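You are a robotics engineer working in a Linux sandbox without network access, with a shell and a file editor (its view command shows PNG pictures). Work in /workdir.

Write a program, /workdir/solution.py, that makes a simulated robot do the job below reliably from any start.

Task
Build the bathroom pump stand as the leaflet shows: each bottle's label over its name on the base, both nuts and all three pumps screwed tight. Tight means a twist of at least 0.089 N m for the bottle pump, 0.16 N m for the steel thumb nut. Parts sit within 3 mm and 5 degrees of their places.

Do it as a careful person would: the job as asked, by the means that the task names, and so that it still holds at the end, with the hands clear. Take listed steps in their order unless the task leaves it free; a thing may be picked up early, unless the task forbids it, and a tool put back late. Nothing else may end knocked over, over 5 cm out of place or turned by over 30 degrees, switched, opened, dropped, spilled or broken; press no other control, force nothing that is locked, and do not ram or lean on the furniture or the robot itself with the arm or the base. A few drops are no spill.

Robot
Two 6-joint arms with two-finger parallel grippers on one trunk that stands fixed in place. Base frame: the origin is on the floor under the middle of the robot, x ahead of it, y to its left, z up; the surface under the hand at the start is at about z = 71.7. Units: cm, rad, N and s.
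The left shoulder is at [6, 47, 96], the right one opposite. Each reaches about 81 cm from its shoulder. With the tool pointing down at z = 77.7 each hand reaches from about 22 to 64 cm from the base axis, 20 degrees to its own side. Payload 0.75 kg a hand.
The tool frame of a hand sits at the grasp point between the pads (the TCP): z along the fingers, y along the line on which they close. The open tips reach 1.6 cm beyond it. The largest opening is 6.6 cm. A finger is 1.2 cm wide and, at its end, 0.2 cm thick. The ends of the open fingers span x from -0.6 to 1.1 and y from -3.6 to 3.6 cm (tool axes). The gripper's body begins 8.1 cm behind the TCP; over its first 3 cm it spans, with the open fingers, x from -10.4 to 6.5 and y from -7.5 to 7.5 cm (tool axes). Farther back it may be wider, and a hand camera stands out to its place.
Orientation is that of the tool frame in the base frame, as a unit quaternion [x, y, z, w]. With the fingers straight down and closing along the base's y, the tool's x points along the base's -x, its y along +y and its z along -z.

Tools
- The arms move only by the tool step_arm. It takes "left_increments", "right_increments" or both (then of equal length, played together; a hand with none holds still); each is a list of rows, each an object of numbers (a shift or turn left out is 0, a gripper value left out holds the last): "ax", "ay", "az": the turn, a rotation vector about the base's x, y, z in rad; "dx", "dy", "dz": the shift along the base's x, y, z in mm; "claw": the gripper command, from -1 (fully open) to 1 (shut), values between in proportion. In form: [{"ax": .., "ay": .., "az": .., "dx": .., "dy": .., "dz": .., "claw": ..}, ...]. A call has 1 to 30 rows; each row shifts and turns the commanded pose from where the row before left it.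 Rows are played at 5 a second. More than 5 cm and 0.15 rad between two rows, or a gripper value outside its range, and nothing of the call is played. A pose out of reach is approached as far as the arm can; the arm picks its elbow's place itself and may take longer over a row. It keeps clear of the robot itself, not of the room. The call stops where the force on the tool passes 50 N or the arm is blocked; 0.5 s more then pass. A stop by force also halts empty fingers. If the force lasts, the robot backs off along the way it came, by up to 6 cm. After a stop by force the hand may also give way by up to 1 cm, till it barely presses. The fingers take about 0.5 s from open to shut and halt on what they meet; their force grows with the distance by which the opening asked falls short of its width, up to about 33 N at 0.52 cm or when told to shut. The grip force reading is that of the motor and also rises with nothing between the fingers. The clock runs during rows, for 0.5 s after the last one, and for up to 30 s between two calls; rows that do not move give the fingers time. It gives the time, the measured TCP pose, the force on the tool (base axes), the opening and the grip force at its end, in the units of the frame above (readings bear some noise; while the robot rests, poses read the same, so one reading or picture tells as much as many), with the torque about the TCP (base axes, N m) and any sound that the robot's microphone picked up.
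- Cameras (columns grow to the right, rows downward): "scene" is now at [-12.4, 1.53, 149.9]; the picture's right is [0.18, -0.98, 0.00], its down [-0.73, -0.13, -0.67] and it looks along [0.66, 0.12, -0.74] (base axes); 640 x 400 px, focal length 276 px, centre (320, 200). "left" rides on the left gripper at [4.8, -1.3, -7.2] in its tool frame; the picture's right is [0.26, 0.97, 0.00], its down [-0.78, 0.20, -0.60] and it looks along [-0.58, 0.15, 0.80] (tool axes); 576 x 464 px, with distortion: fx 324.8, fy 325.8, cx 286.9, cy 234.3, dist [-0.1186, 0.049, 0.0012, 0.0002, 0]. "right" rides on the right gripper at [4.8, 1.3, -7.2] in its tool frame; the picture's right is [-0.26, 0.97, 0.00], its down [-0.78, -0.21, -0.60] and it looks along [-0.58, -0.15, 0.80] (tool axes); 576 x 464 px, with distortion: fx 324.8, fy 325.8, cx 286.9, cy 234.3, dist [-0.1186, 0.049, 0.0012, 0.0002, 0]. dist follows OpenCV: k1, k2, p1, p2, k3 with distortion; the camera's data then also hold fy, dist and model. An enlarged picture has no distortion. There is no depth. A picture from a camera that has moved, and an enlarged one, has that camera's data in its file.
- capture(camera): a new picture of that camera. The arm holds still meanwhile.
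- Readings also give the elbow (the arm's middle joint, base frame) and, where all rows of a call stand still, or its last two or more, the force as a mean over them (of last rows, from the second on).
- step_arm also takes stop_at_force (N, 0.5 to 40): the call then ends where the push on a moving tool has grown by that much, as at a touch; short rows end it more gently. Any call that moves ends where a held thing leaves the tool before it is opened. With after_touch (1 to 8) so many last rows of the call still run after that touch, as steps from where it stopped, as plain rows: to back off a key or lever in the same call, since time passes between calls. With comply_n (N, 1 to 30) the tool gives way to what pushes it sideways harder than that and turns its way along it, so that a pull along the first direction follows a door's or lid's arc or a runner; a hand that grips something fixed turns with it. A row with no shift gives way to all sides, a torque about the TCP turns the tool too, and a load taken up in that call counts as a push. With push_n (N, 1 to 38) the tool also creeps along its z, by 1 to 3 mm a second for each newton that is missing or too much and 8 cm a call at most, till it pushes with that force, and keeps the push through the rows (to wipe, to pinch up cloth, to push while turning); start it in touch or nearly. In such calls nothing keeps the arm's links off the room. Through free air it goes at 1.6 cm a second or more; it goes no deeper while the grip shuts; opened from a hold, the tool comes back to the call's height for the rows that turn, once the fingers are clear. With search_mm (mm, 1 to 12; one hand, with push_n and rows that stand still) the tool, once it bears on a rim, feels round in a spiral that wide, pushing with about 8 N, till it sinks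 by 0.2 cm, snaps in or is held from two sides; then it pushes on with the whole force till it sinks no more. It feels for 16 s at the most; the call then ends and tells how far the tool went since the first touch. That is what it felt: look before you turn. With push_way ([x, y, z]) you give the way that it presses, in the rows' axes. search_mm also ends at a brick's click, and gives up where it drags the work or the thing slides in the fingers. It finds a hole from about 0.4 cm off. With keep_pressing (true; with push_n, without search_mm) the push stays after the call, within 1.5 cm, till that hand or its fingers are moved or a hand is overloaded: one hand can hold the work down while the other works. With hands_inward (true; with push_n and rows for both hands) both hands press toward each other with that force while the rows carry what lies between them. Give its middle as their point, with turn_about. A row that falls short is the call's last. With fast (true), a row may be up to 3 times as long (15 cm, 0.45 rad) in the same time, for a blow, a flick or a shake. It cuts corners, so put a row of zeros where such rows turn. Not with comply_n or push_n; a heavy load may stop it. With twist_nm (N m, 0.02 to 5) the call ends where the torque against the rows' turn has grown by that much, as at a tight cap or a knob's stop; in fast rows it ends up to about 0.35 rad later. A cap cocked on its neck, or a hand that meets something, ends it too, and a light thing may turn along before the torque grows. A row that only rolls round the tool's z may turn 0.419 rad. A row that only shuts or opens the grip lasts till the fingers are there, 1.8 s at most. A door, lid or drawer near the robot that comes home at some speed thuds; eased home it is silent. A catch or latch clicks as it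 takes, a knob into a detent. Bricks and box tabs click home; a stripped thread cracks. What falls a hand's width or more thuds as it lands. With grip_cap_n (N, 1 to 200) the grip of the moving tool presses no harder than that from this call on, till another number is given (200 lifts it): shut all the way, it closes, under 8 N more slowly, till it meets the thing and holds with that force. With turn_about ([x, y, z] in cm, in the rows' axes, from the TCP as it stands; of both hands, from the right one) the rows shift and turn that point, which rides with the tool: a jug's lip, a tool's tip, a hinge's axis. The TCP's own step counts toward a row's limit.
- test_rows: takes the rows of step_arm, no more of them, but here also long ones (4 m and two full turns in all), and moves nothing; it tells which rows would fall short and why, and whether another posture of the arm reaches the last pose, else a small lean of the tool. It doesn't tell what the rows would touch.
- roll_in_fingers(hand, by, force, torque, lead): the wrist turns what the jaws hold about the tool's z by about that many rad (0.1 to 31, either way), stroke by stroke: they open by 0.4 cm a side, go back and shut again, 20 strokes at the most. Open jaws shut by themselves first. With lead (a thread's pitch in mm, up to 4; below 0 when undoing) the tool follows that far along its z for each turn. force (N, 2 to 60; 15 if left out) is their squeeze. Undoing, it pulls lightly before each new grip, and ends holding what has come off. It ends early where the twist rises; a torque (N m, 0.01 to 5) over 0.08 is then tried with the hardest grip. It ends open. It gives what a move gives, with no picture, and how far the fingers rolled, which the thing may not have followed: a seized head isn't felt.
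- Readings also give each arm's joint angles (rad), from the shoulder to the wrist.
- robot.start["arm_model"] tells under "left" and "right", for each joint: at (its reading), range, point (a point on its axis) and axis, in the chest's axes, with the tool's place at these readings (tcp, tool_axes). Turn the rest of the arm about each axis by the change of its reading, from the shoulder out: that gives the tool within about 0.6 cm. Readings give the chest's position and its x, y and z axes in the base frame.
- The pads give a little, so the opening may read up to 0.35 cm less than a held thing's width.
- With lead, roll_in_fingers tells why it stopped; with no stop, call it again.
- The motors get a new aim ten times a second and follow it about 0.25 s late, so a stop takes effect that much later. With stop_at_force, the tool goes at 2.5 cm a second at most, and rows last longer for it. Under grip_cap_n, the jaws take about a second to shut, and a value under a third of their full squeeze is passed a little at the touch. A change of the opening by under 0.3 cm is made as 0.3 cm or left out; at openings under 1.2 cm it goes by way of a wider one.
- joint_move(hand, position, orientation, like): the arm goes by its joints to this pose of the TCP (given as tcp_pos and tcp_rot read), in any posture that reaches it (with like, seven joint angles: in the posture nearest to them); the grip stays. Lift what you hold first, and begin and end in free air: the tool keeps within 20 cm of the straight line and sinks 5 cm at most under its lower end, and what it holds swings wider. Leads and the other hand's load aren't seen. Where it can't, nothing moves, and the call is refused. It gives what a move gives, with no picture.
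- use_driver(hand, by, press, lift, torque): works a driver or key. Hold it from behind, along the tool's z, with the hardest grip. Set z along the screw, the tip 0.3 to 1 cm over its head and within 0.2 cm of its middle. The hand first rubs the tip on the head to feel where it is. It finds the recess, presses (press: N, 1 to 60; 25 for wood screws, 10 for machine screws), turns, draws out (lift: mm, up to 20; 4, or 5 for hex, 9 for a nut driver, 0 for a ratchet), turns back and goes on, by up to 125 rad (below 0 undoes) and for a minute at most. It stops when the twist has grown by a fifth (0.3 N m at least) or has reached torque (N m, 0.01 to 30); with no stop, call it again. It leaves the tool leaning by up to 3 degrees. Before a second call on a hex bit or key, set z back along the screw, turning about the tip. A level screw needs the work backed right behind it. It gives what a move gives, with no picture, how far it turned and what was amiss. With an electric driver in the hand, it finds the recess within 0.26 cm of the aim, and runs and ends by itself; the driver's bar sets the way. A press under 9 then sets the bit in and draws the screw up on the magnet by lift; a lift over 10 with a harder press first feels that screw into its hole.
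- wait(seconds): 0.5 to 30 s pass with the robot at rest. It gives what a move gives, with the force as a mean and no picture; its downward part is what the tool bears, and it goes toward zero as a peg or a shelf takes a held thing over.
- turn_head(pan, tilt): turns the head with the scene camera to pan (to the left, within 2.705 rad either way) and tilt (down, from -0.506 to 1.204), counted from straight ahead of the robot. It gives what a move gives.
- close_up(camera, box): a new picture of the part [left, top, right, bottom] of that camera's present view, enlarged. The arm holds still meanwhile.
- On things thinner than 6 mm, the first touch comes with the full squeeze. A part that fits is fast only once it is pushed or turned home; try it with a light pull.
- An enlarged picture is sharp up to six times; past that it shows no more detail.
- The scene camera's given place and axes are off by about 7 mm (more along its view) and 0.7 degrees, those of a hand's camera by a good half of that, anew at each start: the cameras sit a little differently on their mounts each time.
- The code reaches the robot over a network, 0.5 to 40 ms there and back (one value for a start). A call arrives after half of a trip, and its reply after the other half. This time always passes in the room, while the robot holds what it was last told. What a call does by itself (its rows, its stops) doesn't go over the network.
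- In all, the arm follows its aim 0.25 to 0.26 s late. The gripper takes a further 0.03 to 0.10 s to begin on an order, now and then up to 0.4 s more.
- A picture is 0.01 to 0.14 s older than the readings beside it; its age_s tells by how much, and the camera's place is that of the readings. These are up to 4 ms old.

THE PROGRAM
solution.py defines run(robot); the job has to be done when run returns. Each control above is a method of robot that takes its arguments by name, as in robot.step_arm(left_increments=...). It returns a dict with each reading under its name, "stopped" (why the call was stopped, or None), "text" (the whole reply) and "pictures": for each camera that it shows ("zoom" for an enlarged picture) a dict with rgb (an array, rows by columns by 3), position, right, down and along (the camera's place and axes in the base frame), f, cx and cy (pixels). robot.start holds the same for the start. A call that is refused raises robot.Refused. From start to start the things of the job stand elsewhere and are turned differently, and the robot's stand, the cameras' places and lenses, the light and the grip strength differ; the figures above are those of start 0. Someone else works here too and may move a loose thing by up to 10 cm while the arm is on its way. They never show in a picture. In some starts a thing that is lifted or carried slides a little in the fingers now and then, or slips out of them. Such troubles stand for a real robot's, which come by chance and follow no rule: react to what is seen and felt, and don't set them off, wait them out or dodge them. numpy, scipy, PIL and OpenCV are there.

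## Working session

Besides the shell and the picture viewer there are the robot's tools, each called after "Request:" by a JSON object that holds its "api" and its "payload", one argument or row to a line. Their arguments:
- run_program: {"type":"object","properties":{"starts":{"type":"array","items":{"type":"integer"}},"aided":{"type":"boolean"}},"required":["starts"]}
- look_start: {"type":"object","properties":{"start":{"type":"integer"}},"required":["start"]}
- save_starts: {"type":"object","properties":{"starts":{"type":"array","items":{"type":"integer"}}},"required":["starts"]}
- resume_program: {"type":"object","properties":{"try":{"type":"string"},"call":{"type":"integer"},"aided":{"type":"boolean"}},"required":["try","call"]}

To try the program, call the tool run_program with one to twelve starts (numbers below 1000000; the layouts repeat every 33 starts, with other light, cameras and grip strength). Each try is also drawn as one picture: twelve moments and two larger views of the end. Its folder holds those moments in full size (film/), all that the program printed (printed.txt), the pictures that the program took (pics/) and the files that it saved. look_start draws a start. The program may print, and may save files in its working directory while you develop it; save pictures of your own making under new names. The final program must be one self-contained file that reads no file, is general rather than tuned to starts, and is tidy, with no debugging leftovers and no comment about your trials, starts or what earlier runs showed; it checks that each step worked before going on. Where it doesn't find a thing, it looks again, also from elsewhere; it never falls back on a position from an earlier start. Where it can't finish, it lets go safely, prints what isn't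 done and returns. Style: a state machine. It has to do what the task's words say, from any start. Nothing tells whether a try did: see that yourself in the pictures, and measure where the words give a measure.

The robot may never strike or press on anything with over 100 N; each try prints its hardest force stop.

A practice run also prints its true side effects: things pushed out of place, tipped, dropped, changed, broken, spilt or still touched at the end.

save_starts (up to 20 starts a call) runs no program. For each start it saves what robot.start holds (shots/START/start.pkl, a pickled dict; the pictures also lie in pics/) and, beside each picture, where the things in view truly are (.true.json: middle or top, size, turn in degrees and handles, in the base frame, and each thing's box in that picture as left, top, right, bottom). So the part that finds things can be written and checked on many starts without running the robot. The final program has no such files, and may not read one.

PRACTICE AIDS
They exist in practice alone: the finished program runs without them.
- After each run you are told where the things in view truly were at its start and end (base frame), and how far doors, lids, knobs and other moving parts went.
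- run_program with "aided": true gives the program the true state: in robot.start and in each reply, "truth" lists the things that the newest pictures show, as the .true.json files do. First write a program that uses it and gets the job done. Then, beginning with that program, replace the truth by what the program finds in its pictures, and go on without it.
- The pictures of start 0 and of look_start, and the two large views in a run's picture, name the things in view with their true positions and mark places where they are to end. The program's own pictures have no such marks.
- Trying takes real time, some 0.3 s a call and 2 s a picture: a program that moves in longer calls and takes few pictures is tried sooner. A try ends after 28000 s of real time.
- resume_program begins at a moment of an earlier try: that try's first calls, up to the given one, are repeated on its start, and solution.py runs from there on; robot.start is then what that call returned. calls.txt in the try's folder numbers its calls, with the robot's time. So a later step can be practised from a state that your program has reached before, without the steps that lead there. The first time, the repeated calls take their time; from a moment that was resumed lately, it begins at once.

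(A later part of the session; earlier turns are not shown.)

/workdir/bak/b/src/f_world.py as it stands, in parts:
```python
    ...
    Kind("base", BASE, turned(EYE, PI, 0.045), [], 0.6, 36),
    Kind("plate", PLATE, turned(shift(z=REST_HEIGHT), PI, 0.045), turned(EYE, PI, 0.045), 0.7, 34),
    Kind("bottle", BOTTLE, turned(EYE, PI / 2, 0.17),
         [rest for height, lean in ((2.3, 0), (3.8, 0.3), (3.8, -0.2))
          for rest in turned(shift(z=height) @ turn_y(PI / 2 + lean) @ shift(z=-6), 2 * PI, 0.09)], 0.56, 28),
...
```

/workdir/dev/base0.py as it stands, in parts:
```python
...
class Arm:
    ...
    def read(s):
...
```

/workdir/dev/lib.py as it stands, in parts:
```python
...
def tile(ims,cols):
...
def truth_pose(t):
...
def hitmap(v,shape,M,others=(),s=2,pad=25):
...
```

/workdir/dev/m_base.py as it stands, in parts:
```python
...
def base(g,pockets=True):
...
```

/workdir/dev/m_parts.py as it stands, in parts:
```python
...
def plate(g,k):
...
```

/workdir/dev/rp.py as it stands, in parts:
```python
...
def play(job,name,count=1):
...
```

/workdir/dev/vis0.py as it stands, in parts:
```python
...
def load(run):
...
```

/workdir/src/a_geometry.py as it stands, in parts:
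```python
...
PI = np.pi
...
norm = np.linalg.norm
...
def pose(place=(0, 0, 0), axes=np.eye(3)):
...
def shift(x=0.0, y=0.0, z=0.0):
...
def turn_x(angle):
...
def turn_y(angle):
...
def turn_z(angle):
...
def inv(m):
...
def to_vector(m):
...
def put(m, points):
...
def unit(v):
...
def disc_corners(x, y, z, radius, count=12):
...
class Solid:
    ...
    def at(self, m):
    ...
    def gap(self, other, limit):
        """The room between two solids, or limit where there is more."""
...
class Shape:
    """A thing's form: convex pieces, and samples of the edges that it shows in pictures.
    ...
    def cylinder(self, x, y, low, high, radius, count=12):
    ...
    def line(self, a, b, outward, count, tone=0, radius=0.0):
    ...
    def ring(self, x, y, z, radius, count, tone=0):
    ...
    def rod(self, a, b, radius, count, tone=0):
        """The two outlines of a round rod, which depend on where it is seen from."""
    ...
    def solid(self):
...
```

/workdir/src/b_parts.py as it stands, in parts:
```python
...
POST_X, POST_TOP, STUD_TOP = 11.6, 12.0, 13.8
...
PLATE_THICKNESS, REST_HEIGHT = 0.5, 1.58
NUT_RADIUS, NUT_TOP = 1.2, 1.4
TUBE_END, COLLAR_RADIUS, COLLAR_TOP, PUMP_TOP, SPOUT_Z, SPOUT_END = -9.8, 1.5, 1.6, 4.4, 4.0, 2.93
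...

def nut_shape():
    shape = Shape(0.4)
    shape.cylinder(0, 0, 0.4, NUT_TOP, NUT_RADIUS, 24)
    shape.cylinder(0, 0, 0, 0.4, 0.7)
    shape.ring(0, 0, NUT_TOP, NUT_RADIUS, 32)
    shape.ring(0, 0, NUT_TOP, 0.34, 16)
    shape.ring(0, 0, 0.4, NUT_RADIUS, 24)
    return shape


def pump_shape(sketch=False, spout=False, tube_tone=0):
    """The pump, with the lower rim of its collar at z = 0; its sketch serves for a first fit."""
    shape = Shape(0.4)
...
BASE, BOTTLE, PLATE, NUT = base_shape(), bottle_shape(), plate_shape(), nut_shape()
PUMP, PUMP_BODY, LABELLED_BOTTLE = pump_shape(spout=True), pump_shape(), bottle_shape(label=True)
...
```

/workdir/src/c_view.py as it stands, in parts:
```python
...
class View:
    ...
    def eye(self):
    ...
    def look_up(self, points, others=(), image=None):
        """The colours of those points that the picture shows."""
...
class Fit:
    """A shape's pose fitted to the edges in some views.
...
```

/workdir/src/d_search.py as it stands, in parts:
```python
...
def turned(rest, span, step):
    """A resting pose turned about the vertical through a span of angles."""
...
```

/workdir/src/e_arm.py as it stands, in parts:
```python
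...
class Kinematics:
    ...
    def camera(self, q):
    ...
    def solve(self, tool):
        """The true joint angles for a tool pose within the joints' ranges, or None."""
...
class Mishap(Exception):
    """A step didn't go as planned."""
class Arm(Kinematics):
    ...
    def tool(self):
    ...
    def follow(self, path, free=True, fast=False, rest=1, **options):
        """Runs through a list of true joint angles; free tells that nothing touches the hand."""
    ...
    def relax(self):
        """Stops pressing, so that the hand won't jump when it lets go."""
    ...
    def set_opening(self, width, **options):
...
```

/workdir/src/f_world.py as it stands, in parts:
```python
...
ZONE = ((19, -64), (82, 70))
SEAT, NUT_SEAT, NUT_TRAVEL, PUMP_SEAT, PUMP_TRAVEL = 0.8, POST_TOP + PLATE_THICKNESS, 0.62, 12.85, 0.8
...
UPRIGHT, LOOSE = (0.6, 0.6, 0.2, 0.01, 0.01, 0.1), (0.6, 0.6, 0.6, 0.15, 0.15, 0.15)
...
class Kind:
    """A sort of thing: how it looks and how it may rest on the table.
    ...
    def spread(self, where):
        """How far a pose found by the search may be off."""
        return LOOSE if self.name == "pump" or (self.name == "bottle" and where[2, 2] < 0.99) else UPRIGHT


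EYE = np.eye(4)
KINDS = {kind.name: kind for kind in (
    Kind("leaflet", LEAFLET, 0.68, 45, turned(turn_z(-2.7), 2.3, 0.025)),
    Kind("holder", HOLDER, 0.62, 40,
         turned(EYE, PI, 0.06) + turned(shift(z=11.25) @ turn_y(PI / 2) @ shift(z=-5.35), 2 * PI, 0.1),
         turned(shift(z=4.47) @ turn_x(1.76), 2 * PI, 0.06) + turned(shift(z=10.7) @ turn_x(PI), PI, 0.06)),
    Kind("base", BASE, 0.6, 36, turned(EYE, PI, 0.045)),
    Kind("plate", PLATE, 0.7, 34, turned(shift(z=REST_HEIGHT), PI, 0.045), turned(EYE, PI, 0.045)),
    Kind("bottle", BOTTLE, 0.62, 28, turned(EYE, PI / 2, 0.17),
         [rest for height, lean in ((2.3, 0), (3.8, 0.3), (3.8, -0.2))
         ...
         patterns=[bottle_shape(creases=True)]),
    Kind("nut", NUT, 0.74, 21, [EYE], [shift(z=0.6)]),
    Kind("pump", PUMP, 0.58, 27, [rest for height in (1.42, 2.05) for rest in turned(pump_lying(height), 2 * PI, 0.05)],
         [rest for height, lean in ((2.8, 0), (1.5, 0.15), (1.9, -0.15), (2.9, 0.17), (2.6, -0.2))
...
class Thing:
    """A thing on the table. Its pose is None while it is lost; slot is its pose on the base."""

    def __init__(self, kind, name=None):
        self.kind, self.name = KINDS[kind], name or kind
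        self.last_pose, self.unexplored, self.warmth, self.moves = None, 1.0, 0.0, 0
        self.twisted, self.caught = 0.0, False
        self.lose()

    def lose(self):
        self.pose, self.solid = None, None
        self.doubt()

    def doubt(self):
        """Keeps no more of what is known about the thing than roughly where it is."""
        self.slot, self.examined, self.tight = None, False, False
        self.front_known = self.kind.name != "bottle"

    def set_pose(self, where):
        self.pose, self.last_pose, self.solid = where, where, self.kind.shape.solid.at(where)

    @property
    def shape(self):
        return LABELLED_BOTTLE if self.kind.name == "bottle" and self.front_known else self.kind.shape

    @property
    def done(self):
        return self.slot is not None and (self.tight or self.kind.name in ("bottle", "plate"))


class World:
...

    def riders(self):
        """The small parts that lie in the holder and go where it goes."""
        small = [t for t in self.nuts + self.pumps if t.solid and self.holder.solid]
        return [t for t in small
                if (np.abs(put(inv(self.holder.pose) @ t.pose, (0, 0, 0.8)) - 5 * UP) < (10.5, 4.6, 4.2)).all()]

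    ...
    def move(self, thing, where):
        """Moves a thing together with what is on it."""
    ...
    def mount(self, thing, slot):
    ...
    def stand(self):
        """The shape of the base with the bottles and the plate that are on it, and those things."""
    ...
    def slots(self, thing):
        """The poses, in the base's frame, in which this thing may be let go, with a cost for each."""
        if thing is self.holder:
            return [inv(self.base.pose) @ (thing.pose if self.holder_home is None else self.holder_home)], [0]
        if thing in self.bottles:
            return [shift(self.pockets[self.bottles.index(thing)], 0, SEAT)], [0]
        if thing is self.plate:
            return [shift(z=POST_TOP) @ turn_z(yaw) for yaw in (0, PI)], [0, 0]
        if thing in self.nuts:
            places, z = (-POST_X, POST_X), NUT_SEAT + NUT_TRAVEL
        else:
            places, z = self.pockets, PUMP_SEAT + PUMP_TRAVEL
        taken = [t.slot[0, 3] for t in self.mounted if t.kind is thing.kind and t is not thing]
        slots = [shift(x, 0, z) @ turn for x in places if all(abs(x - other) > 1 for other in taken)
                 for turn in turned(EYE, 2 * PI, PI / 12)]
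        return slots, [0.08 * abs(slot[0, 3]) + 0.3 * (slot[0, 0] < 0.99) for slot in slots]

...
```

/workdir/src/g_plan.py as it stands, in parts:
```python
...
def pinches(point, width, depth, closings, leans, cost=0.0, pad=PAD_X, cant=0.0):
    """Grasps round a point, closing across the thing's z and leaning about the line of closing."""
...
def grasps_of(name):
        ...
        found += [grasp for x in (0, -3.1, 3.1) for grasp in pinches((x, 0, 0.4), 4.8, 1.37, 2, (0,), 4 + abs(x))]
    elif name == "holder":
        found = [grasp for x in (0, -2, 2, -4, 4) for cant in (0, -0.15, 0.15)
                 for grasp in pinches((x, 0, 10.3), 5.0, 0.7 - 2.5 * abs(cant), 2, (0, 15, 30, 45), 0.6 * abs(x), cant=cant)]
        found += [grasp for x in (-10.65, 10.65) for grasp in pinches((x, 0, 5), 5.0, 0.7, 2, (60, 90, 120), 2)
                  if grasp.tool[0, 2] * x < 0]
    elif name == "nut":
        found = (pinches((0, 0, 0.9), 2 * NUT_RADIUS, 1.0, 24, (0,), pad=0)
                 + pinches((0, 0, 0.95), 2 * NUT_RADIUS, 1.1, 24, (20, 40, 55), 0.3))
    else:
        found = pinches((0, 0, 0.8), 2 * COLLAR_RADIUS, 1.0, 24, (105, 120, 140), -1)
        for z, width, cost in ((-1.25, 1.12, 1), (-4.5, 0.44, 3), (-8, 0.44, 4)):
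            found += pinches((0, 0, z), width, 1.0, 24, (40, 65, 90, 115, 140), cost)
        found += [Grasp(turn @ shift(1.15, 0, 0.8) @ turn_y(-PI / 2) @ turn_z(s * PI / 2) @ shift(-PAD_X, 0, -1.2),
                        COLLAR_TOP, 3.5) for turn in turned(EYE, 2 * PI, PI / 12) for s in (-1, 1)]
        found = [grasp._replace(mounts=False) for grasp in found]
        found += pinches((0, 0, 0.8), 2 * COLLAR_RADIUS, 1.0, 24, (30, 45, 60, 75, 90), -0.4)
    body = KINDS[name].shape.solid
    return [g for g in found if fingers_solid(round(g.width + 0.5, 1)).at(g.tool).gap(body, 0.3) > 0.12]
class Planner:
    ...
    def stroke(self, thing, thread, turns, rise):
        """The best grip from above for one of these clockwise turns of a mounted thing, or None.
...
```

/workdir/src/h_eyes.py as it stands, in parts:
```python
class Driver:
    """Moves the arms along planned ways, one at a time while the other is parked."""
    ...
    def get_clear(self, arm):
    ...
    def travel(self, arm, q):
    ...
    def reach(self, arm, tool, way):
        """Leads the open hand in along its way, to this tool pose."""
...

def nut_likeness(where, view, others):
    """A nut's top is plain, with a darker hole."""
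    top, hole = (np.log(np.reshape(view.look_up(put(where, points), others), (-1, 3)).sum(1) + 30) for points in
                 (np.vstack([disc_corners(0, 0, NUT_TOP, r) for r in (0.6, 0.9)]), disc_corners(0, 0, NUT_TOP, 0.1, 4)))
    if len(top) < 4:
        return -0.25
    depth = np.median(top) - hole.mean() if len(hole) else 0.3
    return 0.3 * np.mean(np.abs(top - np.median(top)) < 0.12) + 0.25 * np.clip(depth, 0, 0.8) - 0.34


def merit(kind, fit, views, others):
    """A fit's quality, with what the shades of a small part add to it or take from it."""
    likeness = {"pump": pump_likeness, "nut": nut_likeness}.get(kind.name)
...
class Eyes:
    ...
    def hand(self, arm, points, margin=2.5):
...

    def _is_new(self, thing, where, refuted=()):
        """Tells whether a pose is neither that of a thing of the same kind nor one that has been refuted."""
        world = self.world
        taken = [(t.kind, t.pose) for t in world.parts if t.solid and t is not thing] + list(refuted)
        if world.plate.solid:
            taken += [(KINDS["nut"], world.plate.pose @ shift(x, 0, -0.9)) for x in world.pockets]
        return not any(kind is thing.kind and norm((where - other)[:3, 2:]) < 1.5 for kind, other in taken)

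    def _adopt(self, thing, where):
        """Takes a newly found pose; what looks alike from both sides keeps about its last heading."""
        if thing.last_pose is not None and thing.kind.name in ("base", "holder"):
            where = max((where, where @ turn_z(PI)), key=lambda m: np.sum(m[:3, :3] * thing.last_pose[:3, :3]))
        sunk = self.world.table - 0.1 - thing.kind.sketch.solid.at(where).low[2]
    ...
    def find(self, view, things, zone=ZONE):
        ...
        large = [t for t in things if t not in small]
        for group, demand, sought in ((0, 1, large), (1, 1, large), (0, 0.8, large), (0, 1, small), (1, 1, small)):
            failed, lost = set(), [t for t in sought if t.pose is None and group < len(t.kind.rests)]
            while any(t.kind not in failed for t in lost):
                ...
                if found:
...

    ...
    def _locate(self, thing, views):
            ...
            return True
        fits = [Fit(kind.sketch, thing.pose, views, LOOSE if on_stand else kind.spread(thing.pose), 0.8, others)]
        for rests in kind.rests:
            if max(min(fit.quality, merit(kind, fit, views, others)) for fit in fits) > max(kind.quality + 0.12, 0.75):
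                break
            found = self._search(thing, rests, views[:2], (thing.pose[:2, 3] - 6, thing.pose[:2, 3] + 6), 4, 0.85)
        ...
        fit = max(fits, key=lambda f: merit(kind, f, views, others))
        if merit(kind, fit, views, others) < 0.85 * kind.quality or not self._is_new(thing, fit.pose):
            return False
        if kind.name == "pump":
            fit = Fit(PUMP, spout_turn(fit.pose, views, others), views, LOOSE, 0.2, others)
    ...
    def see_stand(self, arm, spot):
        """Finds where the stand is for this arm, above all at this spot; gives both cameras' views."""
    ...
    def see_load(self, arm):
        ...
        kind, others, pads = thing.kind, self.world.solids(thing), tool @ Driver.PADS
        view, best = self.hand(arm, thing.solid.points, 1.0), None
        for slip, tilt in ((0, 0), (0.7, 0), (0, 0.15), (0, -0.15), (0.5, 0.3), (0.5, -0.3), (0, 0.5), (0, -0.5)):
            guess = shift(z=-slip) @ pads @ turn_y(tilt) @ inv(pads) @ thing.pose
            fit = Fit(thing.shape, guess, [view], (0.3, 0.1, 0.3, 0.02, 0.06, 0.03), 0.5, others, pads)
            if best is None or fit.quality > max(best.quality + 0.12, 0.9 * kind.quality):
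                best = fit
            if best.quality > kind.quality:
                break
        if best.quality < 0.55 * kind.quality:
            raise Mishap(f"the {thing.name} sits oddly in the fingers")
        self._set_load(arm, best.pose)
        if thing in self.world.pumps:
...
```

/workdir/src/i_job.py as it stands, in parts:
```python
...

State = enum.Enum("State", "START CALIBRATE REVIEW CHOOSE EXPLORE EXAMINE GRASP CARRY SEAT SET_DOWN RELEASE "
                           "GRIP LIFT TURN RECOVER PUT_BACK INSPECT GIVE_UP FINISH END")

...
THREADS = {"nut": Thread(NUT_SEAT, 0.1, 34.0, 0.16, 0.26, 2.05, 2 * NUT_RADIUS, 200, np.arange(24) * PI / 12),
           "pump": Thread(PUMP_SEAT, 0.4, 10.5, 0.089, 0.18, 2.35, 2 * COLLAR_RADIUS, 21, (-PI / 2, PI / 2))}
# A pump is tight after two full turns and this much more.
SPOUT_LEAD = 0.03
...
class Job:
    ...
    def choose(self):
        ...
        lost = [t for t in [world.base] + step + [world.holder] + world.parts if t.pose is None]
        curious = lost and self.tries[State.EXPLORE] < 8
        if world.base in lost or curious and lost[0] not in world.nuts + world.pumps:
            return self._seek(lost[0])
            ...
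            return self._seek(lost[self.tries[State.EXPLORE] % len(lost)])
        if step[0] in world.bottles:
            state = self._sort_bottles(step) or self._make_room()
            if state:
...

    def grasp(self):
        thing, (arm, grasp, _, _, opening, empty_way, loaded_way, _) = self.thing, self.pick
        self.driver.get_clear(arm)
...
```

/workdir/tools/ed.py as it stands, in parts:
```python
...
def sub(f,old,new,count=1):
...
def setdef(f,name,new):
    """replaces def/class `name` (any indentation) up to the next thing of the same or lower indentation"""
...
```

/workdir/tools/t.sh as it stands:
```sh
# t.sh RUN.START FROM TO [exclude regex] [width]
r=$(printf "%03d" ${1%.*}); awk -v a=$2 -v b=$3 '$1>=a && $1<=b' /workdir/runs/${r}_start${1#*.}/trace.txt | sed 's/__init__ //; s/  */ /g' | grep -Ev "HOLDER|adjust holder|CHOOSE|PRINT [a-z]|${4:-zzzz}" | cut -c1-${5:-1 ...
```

View /workdir/v/a.png

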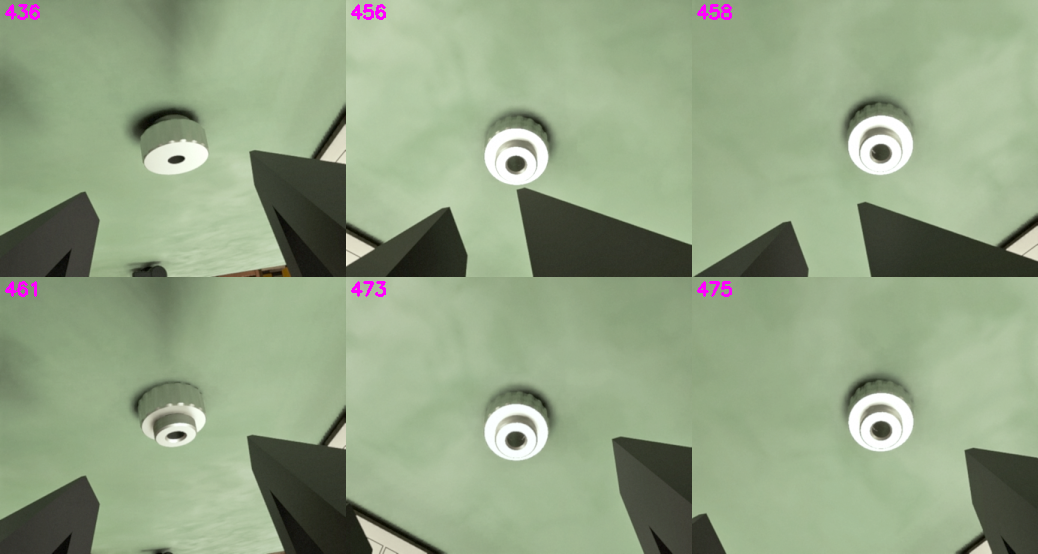

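```bash
cd /workdir && grep -h "see_stand\|calibrate " runs/037_start15/trace.txt | awk 'NR%8==1' | cut -c1-90; python3 - <<'E'
exec(open('dev/lib.py').read())
for s in range(20):
    T=json.load(open(glob.glob(f'shots/{s}/pics/*scene*.true.json')[0]))
    T=T if isinstance(T,list) else T.get('things',T)
    b=[t for t in T if t['name'].startswith('pump stand base')]
    if b: b=b[0];print(s,b['centre'][:2],b['yaw'],round(PLATE.solid.at(truth_pose(b)).low[0],1),end=' | ')
E
sed -n '/^class Arm/,$p' src/e_arm.py | sed -n '/def set_opening/,$p'
```

```text
  45     62  calibrate True (25.88,18.64,71.24 y127.9 t0.0) ERR[ 0.48 -0.16  0.04] y128 t0
 196    296  see_stand (25.83,18.72,71.24 y127.9 t0.0) ERR[ 0.43 -0.08  0.04] y128 t0 drif
 235    330  see_stand (25.83,18.70,71.27 y127.8 t0.0) ERR[ 0.43 -0.1   0.07] y128 t0 drif
 284    372  see_stand (25.87,18.70,71.30 y127.9 t0.0) ERR[ 0.48 -0.1   0.1 ] y128 t0 drif
 320    399  see_stand (25.85,18.70,71.24 y127.7 t0.0) ERR[ 0.45 -0.1   0.04] y128 t0 drif
 449    531  see_stand (25.77,18.73,71.25 y128.0 t0.0) ERR[ 0.47 -0.17  0.05] y129 t0 drif
 499    574  see_stand (25.74,18.44,71.26 y127.8 t0.0) ERR[ 0.54 -0.36  0.06] y128 t0 drif
 672    770  see_stand (25.84,18.76,71.28 y127.4 t0.0) ERR[ 0.64 -0.14  0.08] y128 t0 drif
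 698    800  see_stand (25.46,18.90,71.26 y127.1 t0.0) ERR[ 0.46 -0.2   0.06] y128 t0 drif
 734    830  see_stand (25.56,18.88,71.25 y127.2 t0.0) ERR[ 0.56 -0.22  0.05] y128 t0 drif
 768    867  see_stand (25.57,18.86,71.25 y127.1 t0.0) ERR[ 0.57 -0.24  0.05] y128 t0 drif
 848    958  see_stand (25.75,18.93,71.27 y127.1 t0.0) ERR[ 0.75 -0.17  0.07] y128 t0 drif
 871    984  see_stand (25.46,19.09,71.24 y126.8 t0.0) ERR[ 0.46 -0.21  0.04] y127 t0 drif
 895   1001  see_stand (25.44,19.02,71.24 y126.9 t0.0) ERR[ 0.44 -0.28  0.04] y127 t0 drif
 934   1042  see_stand (25.48,19.06,71.24 y126.9 t0.0) ERR[ 0.48 -0.24  0.04] y127 t0 drif
 996   1102  see_stand (25.54,19.00,71.24 y126.9 t0.0) ERR[ 0.54 -0.3   0.04] y127 t0 drif
1024   1134  see_stand (25.45,19.26,71.24 y127.2 t0.0) ERR[ 0.45 -0.14  0.04] y128 t0 drif
1042   1147  see_stand (25.45,19.21,71.24 y127.2 t0.0) ERR[ 0.45 -0.19  0.04] y128 t0 drif
1084   1191  see_stand (25.54,19.16,71.24 y127.2 t0.0) ERR[ 0.54 -0.24  0.04] y128 t0 drif
0 [29.8, 7.2] -84.0 26.1 | 1 [27.5, 16.5] 90.0 25.1 | 2 [35.0, 0.2] -76.0 29.6 | 3 [33.9, 17.0] -70.0 27.3 | 4 [33.7, 8.1] 72.0 27.5 | 5 [27.2, -3.7] -86.0 23.9 | 6 [41.3, -4.5] -87.0 38.2 | 7 [38.7, 8.8] 106.0 32.9 | 8 [44.1, 18.6] -105.0 38.5 | 9 [38.3, 6.6] -79.0 33.5 | 10 [31.8, 14.9] 77.0 26.6 | 11 [32.9, -3.2] 129.0 23.0 | 12 [37.4, 5.2] -96.0 33.7 | 13 [32.4, 4.0] -92.0 29.6 | 14 [30.0, 10.4] 95.0 26.5 | 15 [25.4, 18.8] 128.0 15.6 | 16 [25.8, 12.6] -114.0 18.4 | 17 [41.1, 8.7] -79.0 36.3 | 18 [36.6, -9.3] -101.0 31.8 | 19 [35.5, 21.1] -104.0 30.1 |     def set_opening(self, width, **options):
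        self.play([{"claw": float(np.clip(1 - 2 * width / FULL_OPENING, -1, 1))}], **options)

    def twist(self, held, angle):
        """Turns the held frame clockwise about its z axis; gives the torque that then acts against it."""
        q = self.true_joints(self.goal)
        start = self.forward(q) @ held
        targets = np.array([start @ turn_z(-step) for step in np.linspace(0, angle, int(abs(angle) / 0.41) + 2)[1:]])
        path = self.inverse(targets @ inv(held))
        if not (self.slack(path) > -0.07).all():
            raise Mishap("the hand can't turn that far")
        if abs(held[2, 2]) > 0.998:
            leeway = np.array([0.01, 0.01, 0.1, 0.06, 0.06, 0.01])
            path = [self.fine_step(np.r_[q[:3], exact[3:]], held, target, leeway) for exact, target in zip(path, targets)]
        self.follow(path, free=False, fast=True, rest=0)
        return -np.dot(self.rig.reply[self.side + "_wrist_torque"], self.tool_reading(self.rig.reply)[:3, 2])

    def feel_idling(self):
        """In free air, learns the torque that the wrist reads from its own friction."""
        way = max((1, -1), key=lambda w: self.slack(self.q + (0, 0, 0, 0, 0, 0.4 * w * self.sign))[5:].min())
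        self.idle_torque = np.mean([abs(self.twist(turn_x(PI), way * angle)) for angle in [0.1] * 4 + [-0.1] * 4])

    def parts(self, q, opening):
        """The solids of fingers, palm and forearm."""
        _, elbow, _, tool = self.frames(q)
        return [fingers_solid(round(opening, 1)).at(tool), PALM.at(tool), FOREARM_SOLID.at(elbow)]


class Rig:
    """The robot, its last readings and its two arms."""

    def __init__(self, robot):
        self.robot, self.reply = robot, robot.start
        self.arms = [Arm(self, "left"), Arm(self, "right")]

    def call(self, name, **arguments):
        reply = getattr(self.robot, name)(**arguments)
        if "left_tcp_pos" in reply:
            self.reply = reply
        return reply


class Calibration:
    """Finds the errors of both arms, and the base's pose, from hand-camera sights of the base."""

    BASE_SPREAD = np.array([1.5, 1.5, 1.5, 0.03])
    SIGHT_FLOOR = np.diag(np.square([0.03, 0.03, 0.03, 0.0015, 0.0015, 0.0015]))

    def __init__(self, arms, base):
        self.arms, self.first_base, self.base = list(arms), base, base
        self.sights, self.state = [], np.zeros(4 + 2 * len(ERROR_SPREAD))

    def sight(self, arm, reading, view, fit):
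        """A fit as the base's pose in the camera, with the matrix that weighs its error."""
        axes = np.kron(np.eye(2), fit.pose[:3, :3])
        covariance = 4 * np.linalg.inv(axes.T @ fit.information @ axes + 0.1 * np.eye(6)) + self.SIGHT_FLOOR
        weight = np.linalg.cholesky(np.linalg.inv(covariance)).T
        return arm, reading, inv(view.camera) @ fit.pose, weight

    def _adopt(self, state):
        x, y, z, yaw = state[:4] * self.BASE_SPREAD
        self.state, self.base = state, nudged(self.first_base, np.array([x, y, z, 0, 0, yaw]))
        for arm, errors in zip(self.arms, state[4:].reshape(2, -1)):
            arm.set_errors(errors * ERROR_SPREAD)

    def misfits(self):
        return np.array([weight @ to_vector(inv(arm.camera(arm.true_joints(reading)) @ seen) @ self.base)
                         for arm, reading, seen, weight in self.sights])

    def update(self):
        def residuals(state):
            self._adopt(state)
            misfits = self.misfits()
            return np.r_[(misfits / (1 + (misfits ** 2).sum(1, keepdims=True) / 16) ** 0.4).ravel(), state]

        self._adopt(least_squares(residuals, self.state, method="lm", xtol=1e-4, ftol=1e-4).x)
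```

```bash
cd /workdir && grep -n "doesn't go in" runs/037_start9/trace.txt | head -2; sh tools/t.sh 37.9 150 215 'lower|twist|steer|press|find|CHOOSE' 170 | grep -v "fit<fitted\|fit<see_stand" | head -40
```

```text
331: 260    404 !! SEAT conditioner Mishap("the conditioner bottle doesn't go in") @ seat
332: 260    404 PRINT seat: the conditioner bottle doesn't go in
 151 248 set_opening left 0.0 -> 2.19 grip32.6 
 152 250 CARRY conditioner
 153 250 fit<see_load> LABELLED_BOTTLE q0.90 n88 d[-0.10 0.06 -0.03|0.0 -1.1 -1.0] 
 153 250 see_load (33.53,30.20,76.53 y59.4 t89.1) ERR[-0.65 0.47 0.03] y-107 t89 open2.19 
 156 258 fit<see_load> LABELLED_BOTTLE q0.84 n88 d[0.02 0.18 -0.02|0.5 0.1 -0.5] 
 156 258 see_load (37.13,6.76,76.04 y-80.3 t0.5) ERR[-0.92 0.22 -0.16] y-86 t1 open2.17 
 156 258 SEAT conditioner
 158 258 fit<_fit_swing> LABELLED_BOTTLE q0.00 n0 d[0.00 0.00 0.00|0.0 0.0 0.0] 
 158 258 fit<_fit_swing> LABELLED_BOTTLE q0.00 n0 d[0.00 0.00 0.00|0.0 0.0 0.0] 
 158 258 fit<_fit_swing> LABELLED_BOTTLE q0.00 n0 d[0.00 0.00 0.00|0.0 0.0 0.0] 
 158 258 see_stand (37.56,6.79,71.25 y-79.4 t0.0) ERR[-0.74 0.19 -0.05] y-79 t0 drift[ 0.07 -0.16 -0.01] -0.09 
 160 259 fit<see_load> LABELLED_BOTTLE q0.86 n87 d[0.03 0.02 -0.01|0.1 -0.1 -0.3] 
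 160 259 see_load (37.79,6.93,75.07 y-79.5 t0.3) ERR[-0.84 0.24 -0.23] y-85 t2 open2.17 
 162 259 fit<_fit_swing> LABELLED_BOTTLE q0.00 n0 d[0.00 0.00 0.00|0.0 0.0 0.0] 
 162 259 fit<_fit_swing> LABELLED_BOTTLE q0.00 n0 d[0.00 0.00 0.00|0.0 0.0 0.0] 
 162 259 fit<_fit_swing> LABELLED_BOTTLE q0.00 n0 d[0.00 0.00 0.00|0.0 0.0 0.0] 
 162 259 see_stand (37.57,6.80,71.24 y-79.4 t0.0) ERR[-0.73 0.2 -0.06] y-79 t0 drift[ 0.08 -0.15 -0.01] -0.12 
 168 266 fit<see_load> LABELLED_BOTTLE q0.86 n86 d[0.04 0.08 0.00|0.3 -0.2 -0.4] 
 168 266 see_load (37.68,6.69,74.74 y-80.7 t0.2) ERR[-0.83 0.31 -0.16] y-86 t1 open2.17 
 170 266 fit<_fit_swing> LABELLED_BOTTLE q0.00 n0 d[0.00 0.00 0.00|0.0 0.0 0.0] 
 170 266 fit<_fit_swing> LABELLED_BOTTLE q0.00 n0 d[0.00 0.00 0.00|0.0 0.0 0.0] 
 170 266 fit<_fit_swing> LABELLED_BOTTLE q0.00 n0 d[0.00 0.00 0.00|0.0 0.0 0.0] 
 170 266 see_stand (37.57,6.81,71.25 y-79.4 t0.0) ERR[-0.73 0.21 -0.05] y-79 t0 drift[ 0.08 -0.15 -0. ] -0.13 
 178 275 fit<see_load> LABELLED_BOTTLE q0.86 n88 d[-0.03 -0.05 0.00|-0.2 0.1 -0.4] 
 178 275 see_load (37.67,6.65,75.07 y-79.9 t1.0) ERR[-0.81 0.23 -0.13] y-85 t2 open2.17 
 180 275 fit<_fit_swing> LABELLED_BOTTLE q0.00 n0 d[0.00 0.00 0.00|0.0 0.0 0.0] 
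 180 275 fit<_fit_swing> LABELLED_BOTTLE q0.00 n0 d[0.00 0.00 0.00|0.0 0.0 0.0] 
 180 275 fit<_fit_swing> LABELLED_BOTTLE q0.00 n0 d[0.00 0.00 0.00|0.0 0.0 0.0] 
 180 275 see_stand (37.58,6.81,71.25 y-79.4 t0.0) ERR[-0.72 0.21 -0.05] y-79 t0 drift[ 0.08 -0.14 -0. ] -0.13 
 187 298 feel_in 1.67 clock: 297.6 left_tcp_pos: [36.94, 6.06, 85.62] left_tcp_rot: [0.788, 0.452, 0.378, -0.18] left_wrist_force: [-4.6, 11.2, 5.4] left_mean force: [-0.
 189 299 fit<see_load> LABELLED_BOTTLE q0.84 n89 d[0.43 0.43 0.05|2.0 -1.9 0.1] 
 189 299 see_load (37.93,7.76,74.33 y-79.1 t2.4) ERR[-0.86 0.29 -0.17] y-85 t2 open2.17 
 191 299 fit<_fit_swing> LABELLED_BOTTLE q0.00 n0 d[0.00 0.00 0.00|0.0 0.0 0.0] 
 191 299 fit<_fit_swing> LABELLED_BOTTLE q0.00 n0 d[0.00 0.00 0.00|0.0 0.0 0.0] 
 191 299 fit<_fit_swing> LABELLED_BOTTLE q0.00 n0 d[0.00 0.00 0.00|0.0 0.0 0.0] 
 191 299 see_stand (37.58,6.82,71.25 y-79.4 t0.0) ERR[-0.72 0.22 -0.05] y-79 t0 drift[ 0.08 -0.13 -0. ] -0.13 
 195 304 fit<see_load> LABELLED_BOTTLE q0.84 n89 d[0.01 0.12 0.00|0.5 -0.0 -0.5] 
 195 304 see_load (37.58,6.68,75.04 y-80.1 t0.6) ERR[-0.84 0.21 -0.16] y-85 t1 open2.17 
 197 304 fit<_fit_swing> LABELLED_BOTTLE q1.00 n1 d[0.02 0.02 0.00|0.1 -0.1 0.0] 
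 197 304 fit<_fit_swing> LABELLED_BOTTLE q0.17 n6 d[-0.04 -0.04 0.00|-0.2 0.1 -0.0] 
```

```bash
cd /workdir && cat > /tmp/a.py <<'E'
exec(open('/workdir/dev/f_4.py').read())
job,name=at('37.9',(152,'CARRY'));_ECHO[0]=False;play(job,name)
K=[x for x in FITS if x[1] is LABELLED_BOTTLE];ims=[]
arm=job.pick.arm
for f,shape,guess,views,others in K:
    ims.append(cv2.resize(hitmap(views[0],shape,f.pose,others,1,60),None,fx=.8,fy=.8))
    for yaw in (-.2,-.15,-.1,-.05,0,.05,.1):
        g=Fit(shape,f.pose@turn_z(yaw),views,(0.3, 0.1, 0.3, 0.02, 0.06, 0.06),.5,others,views[0].camera@inv(arm.camera_mount)@Driver.PADS)
        print(yaw,round(g.quality,2),g.count,np.degrees(to_vector(inv(f.pose)@g.pose)[3:]).round(1))
cv2.imwrite('v/a.png',tile(ims,2))
E
python3 /tmp/a.py
```

```text
-0.2 0.83 101 [  1.3   0.1 -10.2]
-0.15 0.8 105 [ 1.4 -0.4 -7. ]
-0.1 0.88 103 [-0.  -0.6 -5. ]
-0.05 0.92 88 [ 0.2  0.1 -2.3]
0 0.91 86 [-0.5  0.3 -1. ]
0.05 0.86 88 [-0.4  0.3  2. ]
0.1 0.76 89 [-0.2  0.4  5.2]
-0.2 0.82 105 [ 3.3 -0.5 -8.7]
-0.15 0.89 104 [ 2.  -0.7 -6.7]
-0.1 0.92 102 [ 0.7 -0.8 -5.1]
-0.05 0.9 104 [ 0.4 -0.9 -3.4]
0 0.86 86 [-0.   0.1 -0.4]
0.05 0.78 90 [-0.3  0.3  2.2]
0.1 0.79 89 [-0.8 -1.2  5.8]
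```

View /workdir/v/a.png

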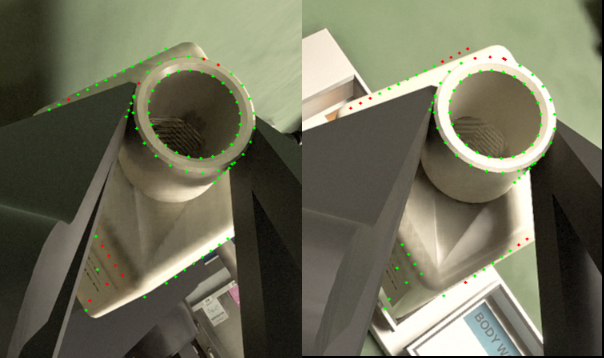

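```bash
cd /workdir && cat > /tmp/e.py <<'E'
exec(open('/workdir/tools/ed.py').read())
# nut
sub('b',"NUT_RADIUS, NUT_TOP = 1.2, 1.4","NUT_RADIUS, NUT_BOSS, NUT_TOP = 1.2, 0.5, 1.4")
setdef('b','nut_shape','''
def nut_shape():
    """The nut. Its boss is wider than its edge, which thus counts only where it is seen from below."""
    shape = Shape(0.4)
    shape.cylinder(0, 0, NUT_BOSS, NUT_TOP, NUT_RADIUS, 24)
    shape.cylinder(0, 0, 0, NUT_BOSS, 0.88)
    for z, radius, count in ((NUT_TOP, NUT_RADIUS, 32), (NUT_TOP, 0.34, 16), (NUT_BOSS, NUT_RADIUS, 24),
                             (0, 0.74, 20), (0, 0.34, 12)):
        shape.ring(0, 0, z, radius, count)
    shape.rod((0, 0, NUT_BOSS), (0, 0, NUT_TOP), NUT_RADIUS, 3)
    return shape
''')
sub('f','''        return LOOSE if self.name == "pump" or (self.name == "bottle" and where[2, 2] < 0.99) else UPRIGHT
''','''        tilted = self.name != "holder" and abs(where[2, 2]) < 0.998
        return LOOSE if self.name == "pump" or tilted else UPRIGHT
''')
sub('f','''EYE = np.eye(4)
KINDS''','''EYE, NUT_FLIPPED = np.eye(4), shift(z=NUT_TOP) @ turn_x(PI)
NUT_ON_RIM = shift(z=NUT_RADIUS) @ turn_y(PI / 2) @ shift(z=-0.9)
KINDS''')
sub('f','''    Kind("nut", NUT, 0.74, 21, [EYE], [shift(z=0.6)]),
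''','''    Kind("nut", NUT, 0.74, 21, [EYE], [shift(z=0.6), NUT_FLIPPED],
         turned(NUT_ON_RIM, 2 * PI, 0.26) + turned(shift(z=0.56) @ turn_y(0.84), 2 * PI, 0.39)),
''')
sub('f','''turned(shift(z=REST_HEIGHT), PI, 0.045), turned(EYE, PI, 0.045)),
''','''turned(shift(z=REST_HEIGHT), PI, 0.045), turned(EYE, PI, 0.045),
         [rest for tilt in (turn_y(0.07), turn_x(0.35)) for rest in turned(shift(z=0.85) @ tilt, 2 * PI, 0.05)]),
''')
sub('f','''        if thing is self.holder:
            rests = [pose(''','''        if thing in self.nuts and origin[2, 2] < -0.5:
            rests += [NUT_ON_RIM @ turn for turn in turned(EYE, 2 * PI, PI / 2)]
        if thing is self.holder:
            rests = [pose(''')
sub('g','''                 + pinches((0, 0, 0.95), 2 * NUT_RADIUS, 1.1, 24, (20, 40, 55), 0.3))
''','''                 + pinches((0, 0, 0.95), 2 * NUT_RADIUS, 1.1, 24, (20, 40, 55), 0.3))
        found += [grasp._replace(mounts=False) for grasp in pinches((0, 0, 0.6), 2 * NUT_RADIUS, 1.2, 12, (130, 145, 180))]
''')
setdef('h','nut_likeness','''
def nut_likeness(where, view, others):
    """The end of a nut that faces the eye is plain, with a darker hole."""
    facing = where[:3, 2] @ unit(view.eye - where[:3, 3])
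    z, radii = (NUT_TOP, (0.6, 0.9)) if facing > 0 else (0, (0.5, 0.6))
    end, hole = (np.log(np.reshape(view.look_up(put(where, points), others), (-1, 3)).sum(1) + 30) for points in
                 (np.vstack([disc_corners(0, 0, z, radius) for radius in radii]), disc_corners(0, 0, z, 0.1, 4)))
    if len(end) < 4 or abs(facing) < 0.2:
        return -0.25 if len(end) < 4 else -0.1
    depth = np.median(end) - hole.mean() if len(hole) else 0.3
    return 0.3 * np.mean(np.abs(end - np.median(end)) < 0.12) + 0.25 * np.clip(depth, 0, 0.8) - 0.34
''')
sub('h','''        for group, demand, sought in ((0, 1, large), (1, 1, large), (0, 0.8, large), (0, 1, small), (1, 1, small)):
''','''        fallen = [t for t in things if t.moves]
        for group, demand, sought in ((0, 1, large), (1, 1, large), (0, 0.8, large), (0, 1, small), (1, 1, small),
                                      (2, 1, things if view.screens and zone is not ZONE else fallen)):
''')
sub('h','''        fits = [Fit(kind.sketch, thing.pose, views, LOOSE if on_stand else kind.spread(thing.pose), 0.8, others)]
''','''        fits = [Fit(kind.sketch, thing.pose, views, LOOSE if on_stand else kind.spread(thing.pose), 0.8, others)]
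        if kind.name == "nut":
            fits.append(Fit(NUT, fits[0].pose @ NUT_FLIPPED, views, kind.spread(thing.pose), 0.8, others))
''')
sub('h','''        if merit(kind, fit, views, others) < 0.85 * kind.quality or not self._is_new(thing, fit.pose):
            return False
''','''        singly = (merit(kind, Fit(kind.sketch, fit.pose, [view], UPRIGHT, 0.4, others), [view], others) for view in views)
        there = merit(kind, fit, views, others) > 0.85 * kind.quality or min(singly) > kind.quality
        if not there or not self._is_new(thing, fit.pose):
            return False
''')
setdef('h','_is_new','''
    def _is_new(self, thing, where, refuted=()):
        """Tells whether a pose is neither that of a like thing nor one that has been refuted, twice if it is large."""
        def count(places):
            return sum(kind is thing.kind and norm((where - other)[:3, 2:]) < 1.5 for kind, other in places)

        world = self.world
        taken = [(t.kind, t.pose) for t in world.parts if t.solid and t is not thing]
        if world.plate.solid:
            taken += [(KINDS["nut"], world.plate.pose @ shift(x, 0, -0.9)) for x in world.pockets]
        return not count(taken) and count(refuted) < (1 if thing in world.nuts + world.pumps else 2)
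''')
sub('h','''        if best.quality < 0.55 * kind.quality:
            raise Mishap(f"the {thing.name} sits oddly in the fingers")
''','''        if kind.name == "bottle" and grasp.width < 3:
            best = max([best] + [fitted(best.pose @ turn_z(yaw)) for yaw in (-0.1, 0.1)],
                       key=lambda f: (f.quality - 0.5 + 0.03 * (f is best)) * f.count)
        if best.quality < 0.55 * kind.quality:
            raise Mishap(f"the {thing.name} sits oddly in the fingers")
''')
sub('h','''        view, best = self.hand(arm, thing.solid.points, 1.0), None
        for slip, tilt in ((0, 0), (0.7, 0), (0, 0.15), (0, -0.15), (0.5, 0.3), (0.5, -0.3), (0, 0.5), (0, -0.5)):
            guess = shift(z=-slip) @ pads @ turn_y(tilt) @ inv(pads) @ thing.pose
            fit = Fit(thing.shape, guess, [view], (0.3, 0.1, 0.3, 0.02, 0.06, 0.03), 0.5, others, pads)
''','''        view, best = self.hand(arm, thing.solid.points, 1.0), None

        def fitted(guess):
            return Fit(thing.shape, guess, [view], (0.3, 0.1, 0.3, 0.02, 0.06, 0.03), 0.5, others, pads)

        for slip, tilt in ((0, 0), (0.7, 0), (0, 0.15), (0, -0.15), (0.5, 0.3), (0.5, -0.3), (0, 0.5), (0, -0.5)):
            fit = fitted(shift(z=-slip) @ pads @ turn_y(tilt) @ inv(pads) @ thing.pose)
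''')
# shove
sub('i','"START CALIBRATE REVIEW CHOOSE EXPLORE EXAMINE GRASP CARRY SEAT SET_DOWN RELEASE "\n                           "GRIP','"START CALIBRATE REVIEW CHOOSE EXPLORE EXAMINE SHOVE GRASP CARRY SEAT SET_DOWN "\n                           "RELEASE GRIP')
sub('i','''# A pump is tight after''','''POST_GRIP = THREADS["nut"]._replace(height=-0.7, width=1.18)
# A pump is tight after''')
sub('i','''        curious = lost and self.tries[State.EXPLORE] < 8
''','''        curious = lost and self.tries[State.EXPLORE] < (20 if world.holder in lost else 8)
''')
sub('i','''        if step[0] in world.bottles:
            state =''','''        if not world.mounted and world.deck_gap < 1.3 and self.tries[State.SHOVE] < 2:
            return State.SHOVE
        if step[0] in world.bottles:
            state =''')
sub('i','''    def grasp(self):
''','''    def shove(self):
        """Draws the empty base by its nearer post away from the robot's deck, which the plate would touch."""
        world, post = self.world, Thing("nut")
        world.mount(post, shift(-POST_X * np.sign(world.base.pose[0, 0]), 0, NUT_SEAT))
        found = self.planner.stroke(post, POST_GRIP, [0], 0)
        if not found:
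            return State.CHOOSE
        (arm, grasp, _, _, opening, way, *_), pull = found[0], np.array([min(3 - world.deck_gap, 3.5), 0, 0])
        self.driver.get_clear(arm)
        arm.set_opening(opening)
        self.driver.travel(arm, arm.solve(pose(way[-1]) @ post.pose @ grasp.tool))
        self.eyes.see_stand(arm, post.pose)
        self.driver.reach(arm, world.base.pose @ post.slot @ grasp.tool, way)
        for other in [t for t in world.loose + [world.holder] if t.solid and t.solid.gap(world.base.solid, 4) < 4]:
            other.examined = False
        arm.set_opening(0, grip_cap_n=200)
        start = arm.tool
        arm.follow(arm.line(start, pose(pull) @ start, 0.3), free=False)
        world.move(world.base, pose(arm.tool[:3, 3] - start[:3, 3]) @ world.base.pose)
        arm.relax()
        arm.set_opening(opening)
        return State.RECOVER

    def grasp(self):
''')
sub('f','''    def riders(self):
''','''    @property
    def deck_gap(self):
        """The room between the robot's deck and the plate's place on the stand."""
        return PLATE.solid.at(self.base.pose).low[0] - self.deck.high[0]

    def riders(self):
''')
E
python3 /tmp/e.py; cat tools/f3.sh; cat dev/f_3.py | head -40; cat dev/f_5.py
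```

```text
export OMP_NUM_THREADS=1; (python3 dev/f_3.py 34.1 34.2 34.4 34.6 34.8 34.11 34.17 34.18 33.9 33.7 > /tmp/a.txt 2>&1 &  python3 dev/f_3.py 33.13 33.14 33.15 33.16 32.0 32.3 32.5 32.10 32.12 32.19 > /tmp/b.txt 2>&1; wait); cat /tmp/a.txt /tmp/b.txt
# cached first surveys: for r,job,v,T in cases(): ...
exec(open('/workdir/dev/f_2.py').read())
def cases(names=None):
    for r,png,f,c,cam,T,n,poses,table in pickle.load(open('/workdir/dev/surveys.pkl','rb')):
        if names and r not in names: continue
        job,name=at(r,(n,'REVIEW'));W=job.world
        for t,p in zip(W.things,poses):
            if p is not None: job.eyes._adopt(t,p)
        v=View(dict(rgb=cv2.imdecode(png,1),f=f,cx=c[0]+.5,cy=c[1]+.5),cam,job.eyes._arms());FITS.clear()
        yield r,job,v,T
if sys.argv[0].endswith('f_3.py'):
    for r,job,v,T in cases(sys.argv[1:]):
        t0=time.time();job.eyes.find(v,job.world.things);print(r,f'{time.time()-t0:.0f}s',report(job.world,T,v),flush=True)
# replays every EXAMINE of the given runs, and runs find on the EXPLORE views
exec(open('/workdir/dev/f_4.py').read())
for r,job,v0,T in cases(sys.argv[1:]):
    W=job.world;job.eyes.find(v0,W.things);o=[];t0=time.time()
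    for n,v in handviews(r):
        lost=[t for t in W.things if t.pose is None]
        if not lost: break
        job.eyes.find(v,W.things,zone_of(v,W,16));FITS.clear()
        o+=[f'{n}:{t.name} {min(norm(put(t.pose,_TN[t.kind.name][1])-x) for x in T[t.kind.name]):.1f}' for t in lost if t.solid]
    print(r,f'{time.time()-t0:.0f}s',o,'LOST'*sum(t.pose is None for t in W.things),end=' | ')
    S=[x[:2] for x in pickle.load(open(rundir(r)+'/snaps.pkl','rb'))]
    for n,name in S:
        if name=='EXAMINE':
            job,name=at(r,(n,name));t=job.thing
            if t.kind.name not in('nut','pump'): continue
            job.eyes.find=lambda *a,**k:0;p=t.pose;play(job,name);FITS.clear();key,c=_TN[t.kind.name]
            d=min([99]+[norm(put(p if t.pose is None else t.pose,c)-x['centre']) for x in _REC[0].truth if x['name'].startswith(key)])
            print(f'{n}{t.name[0]}{"LOST" if t.pose is None else ":"}{d:.1f}' if t.pose is None or d>.5 else '.',end=' ')
    print(flush=True)
```

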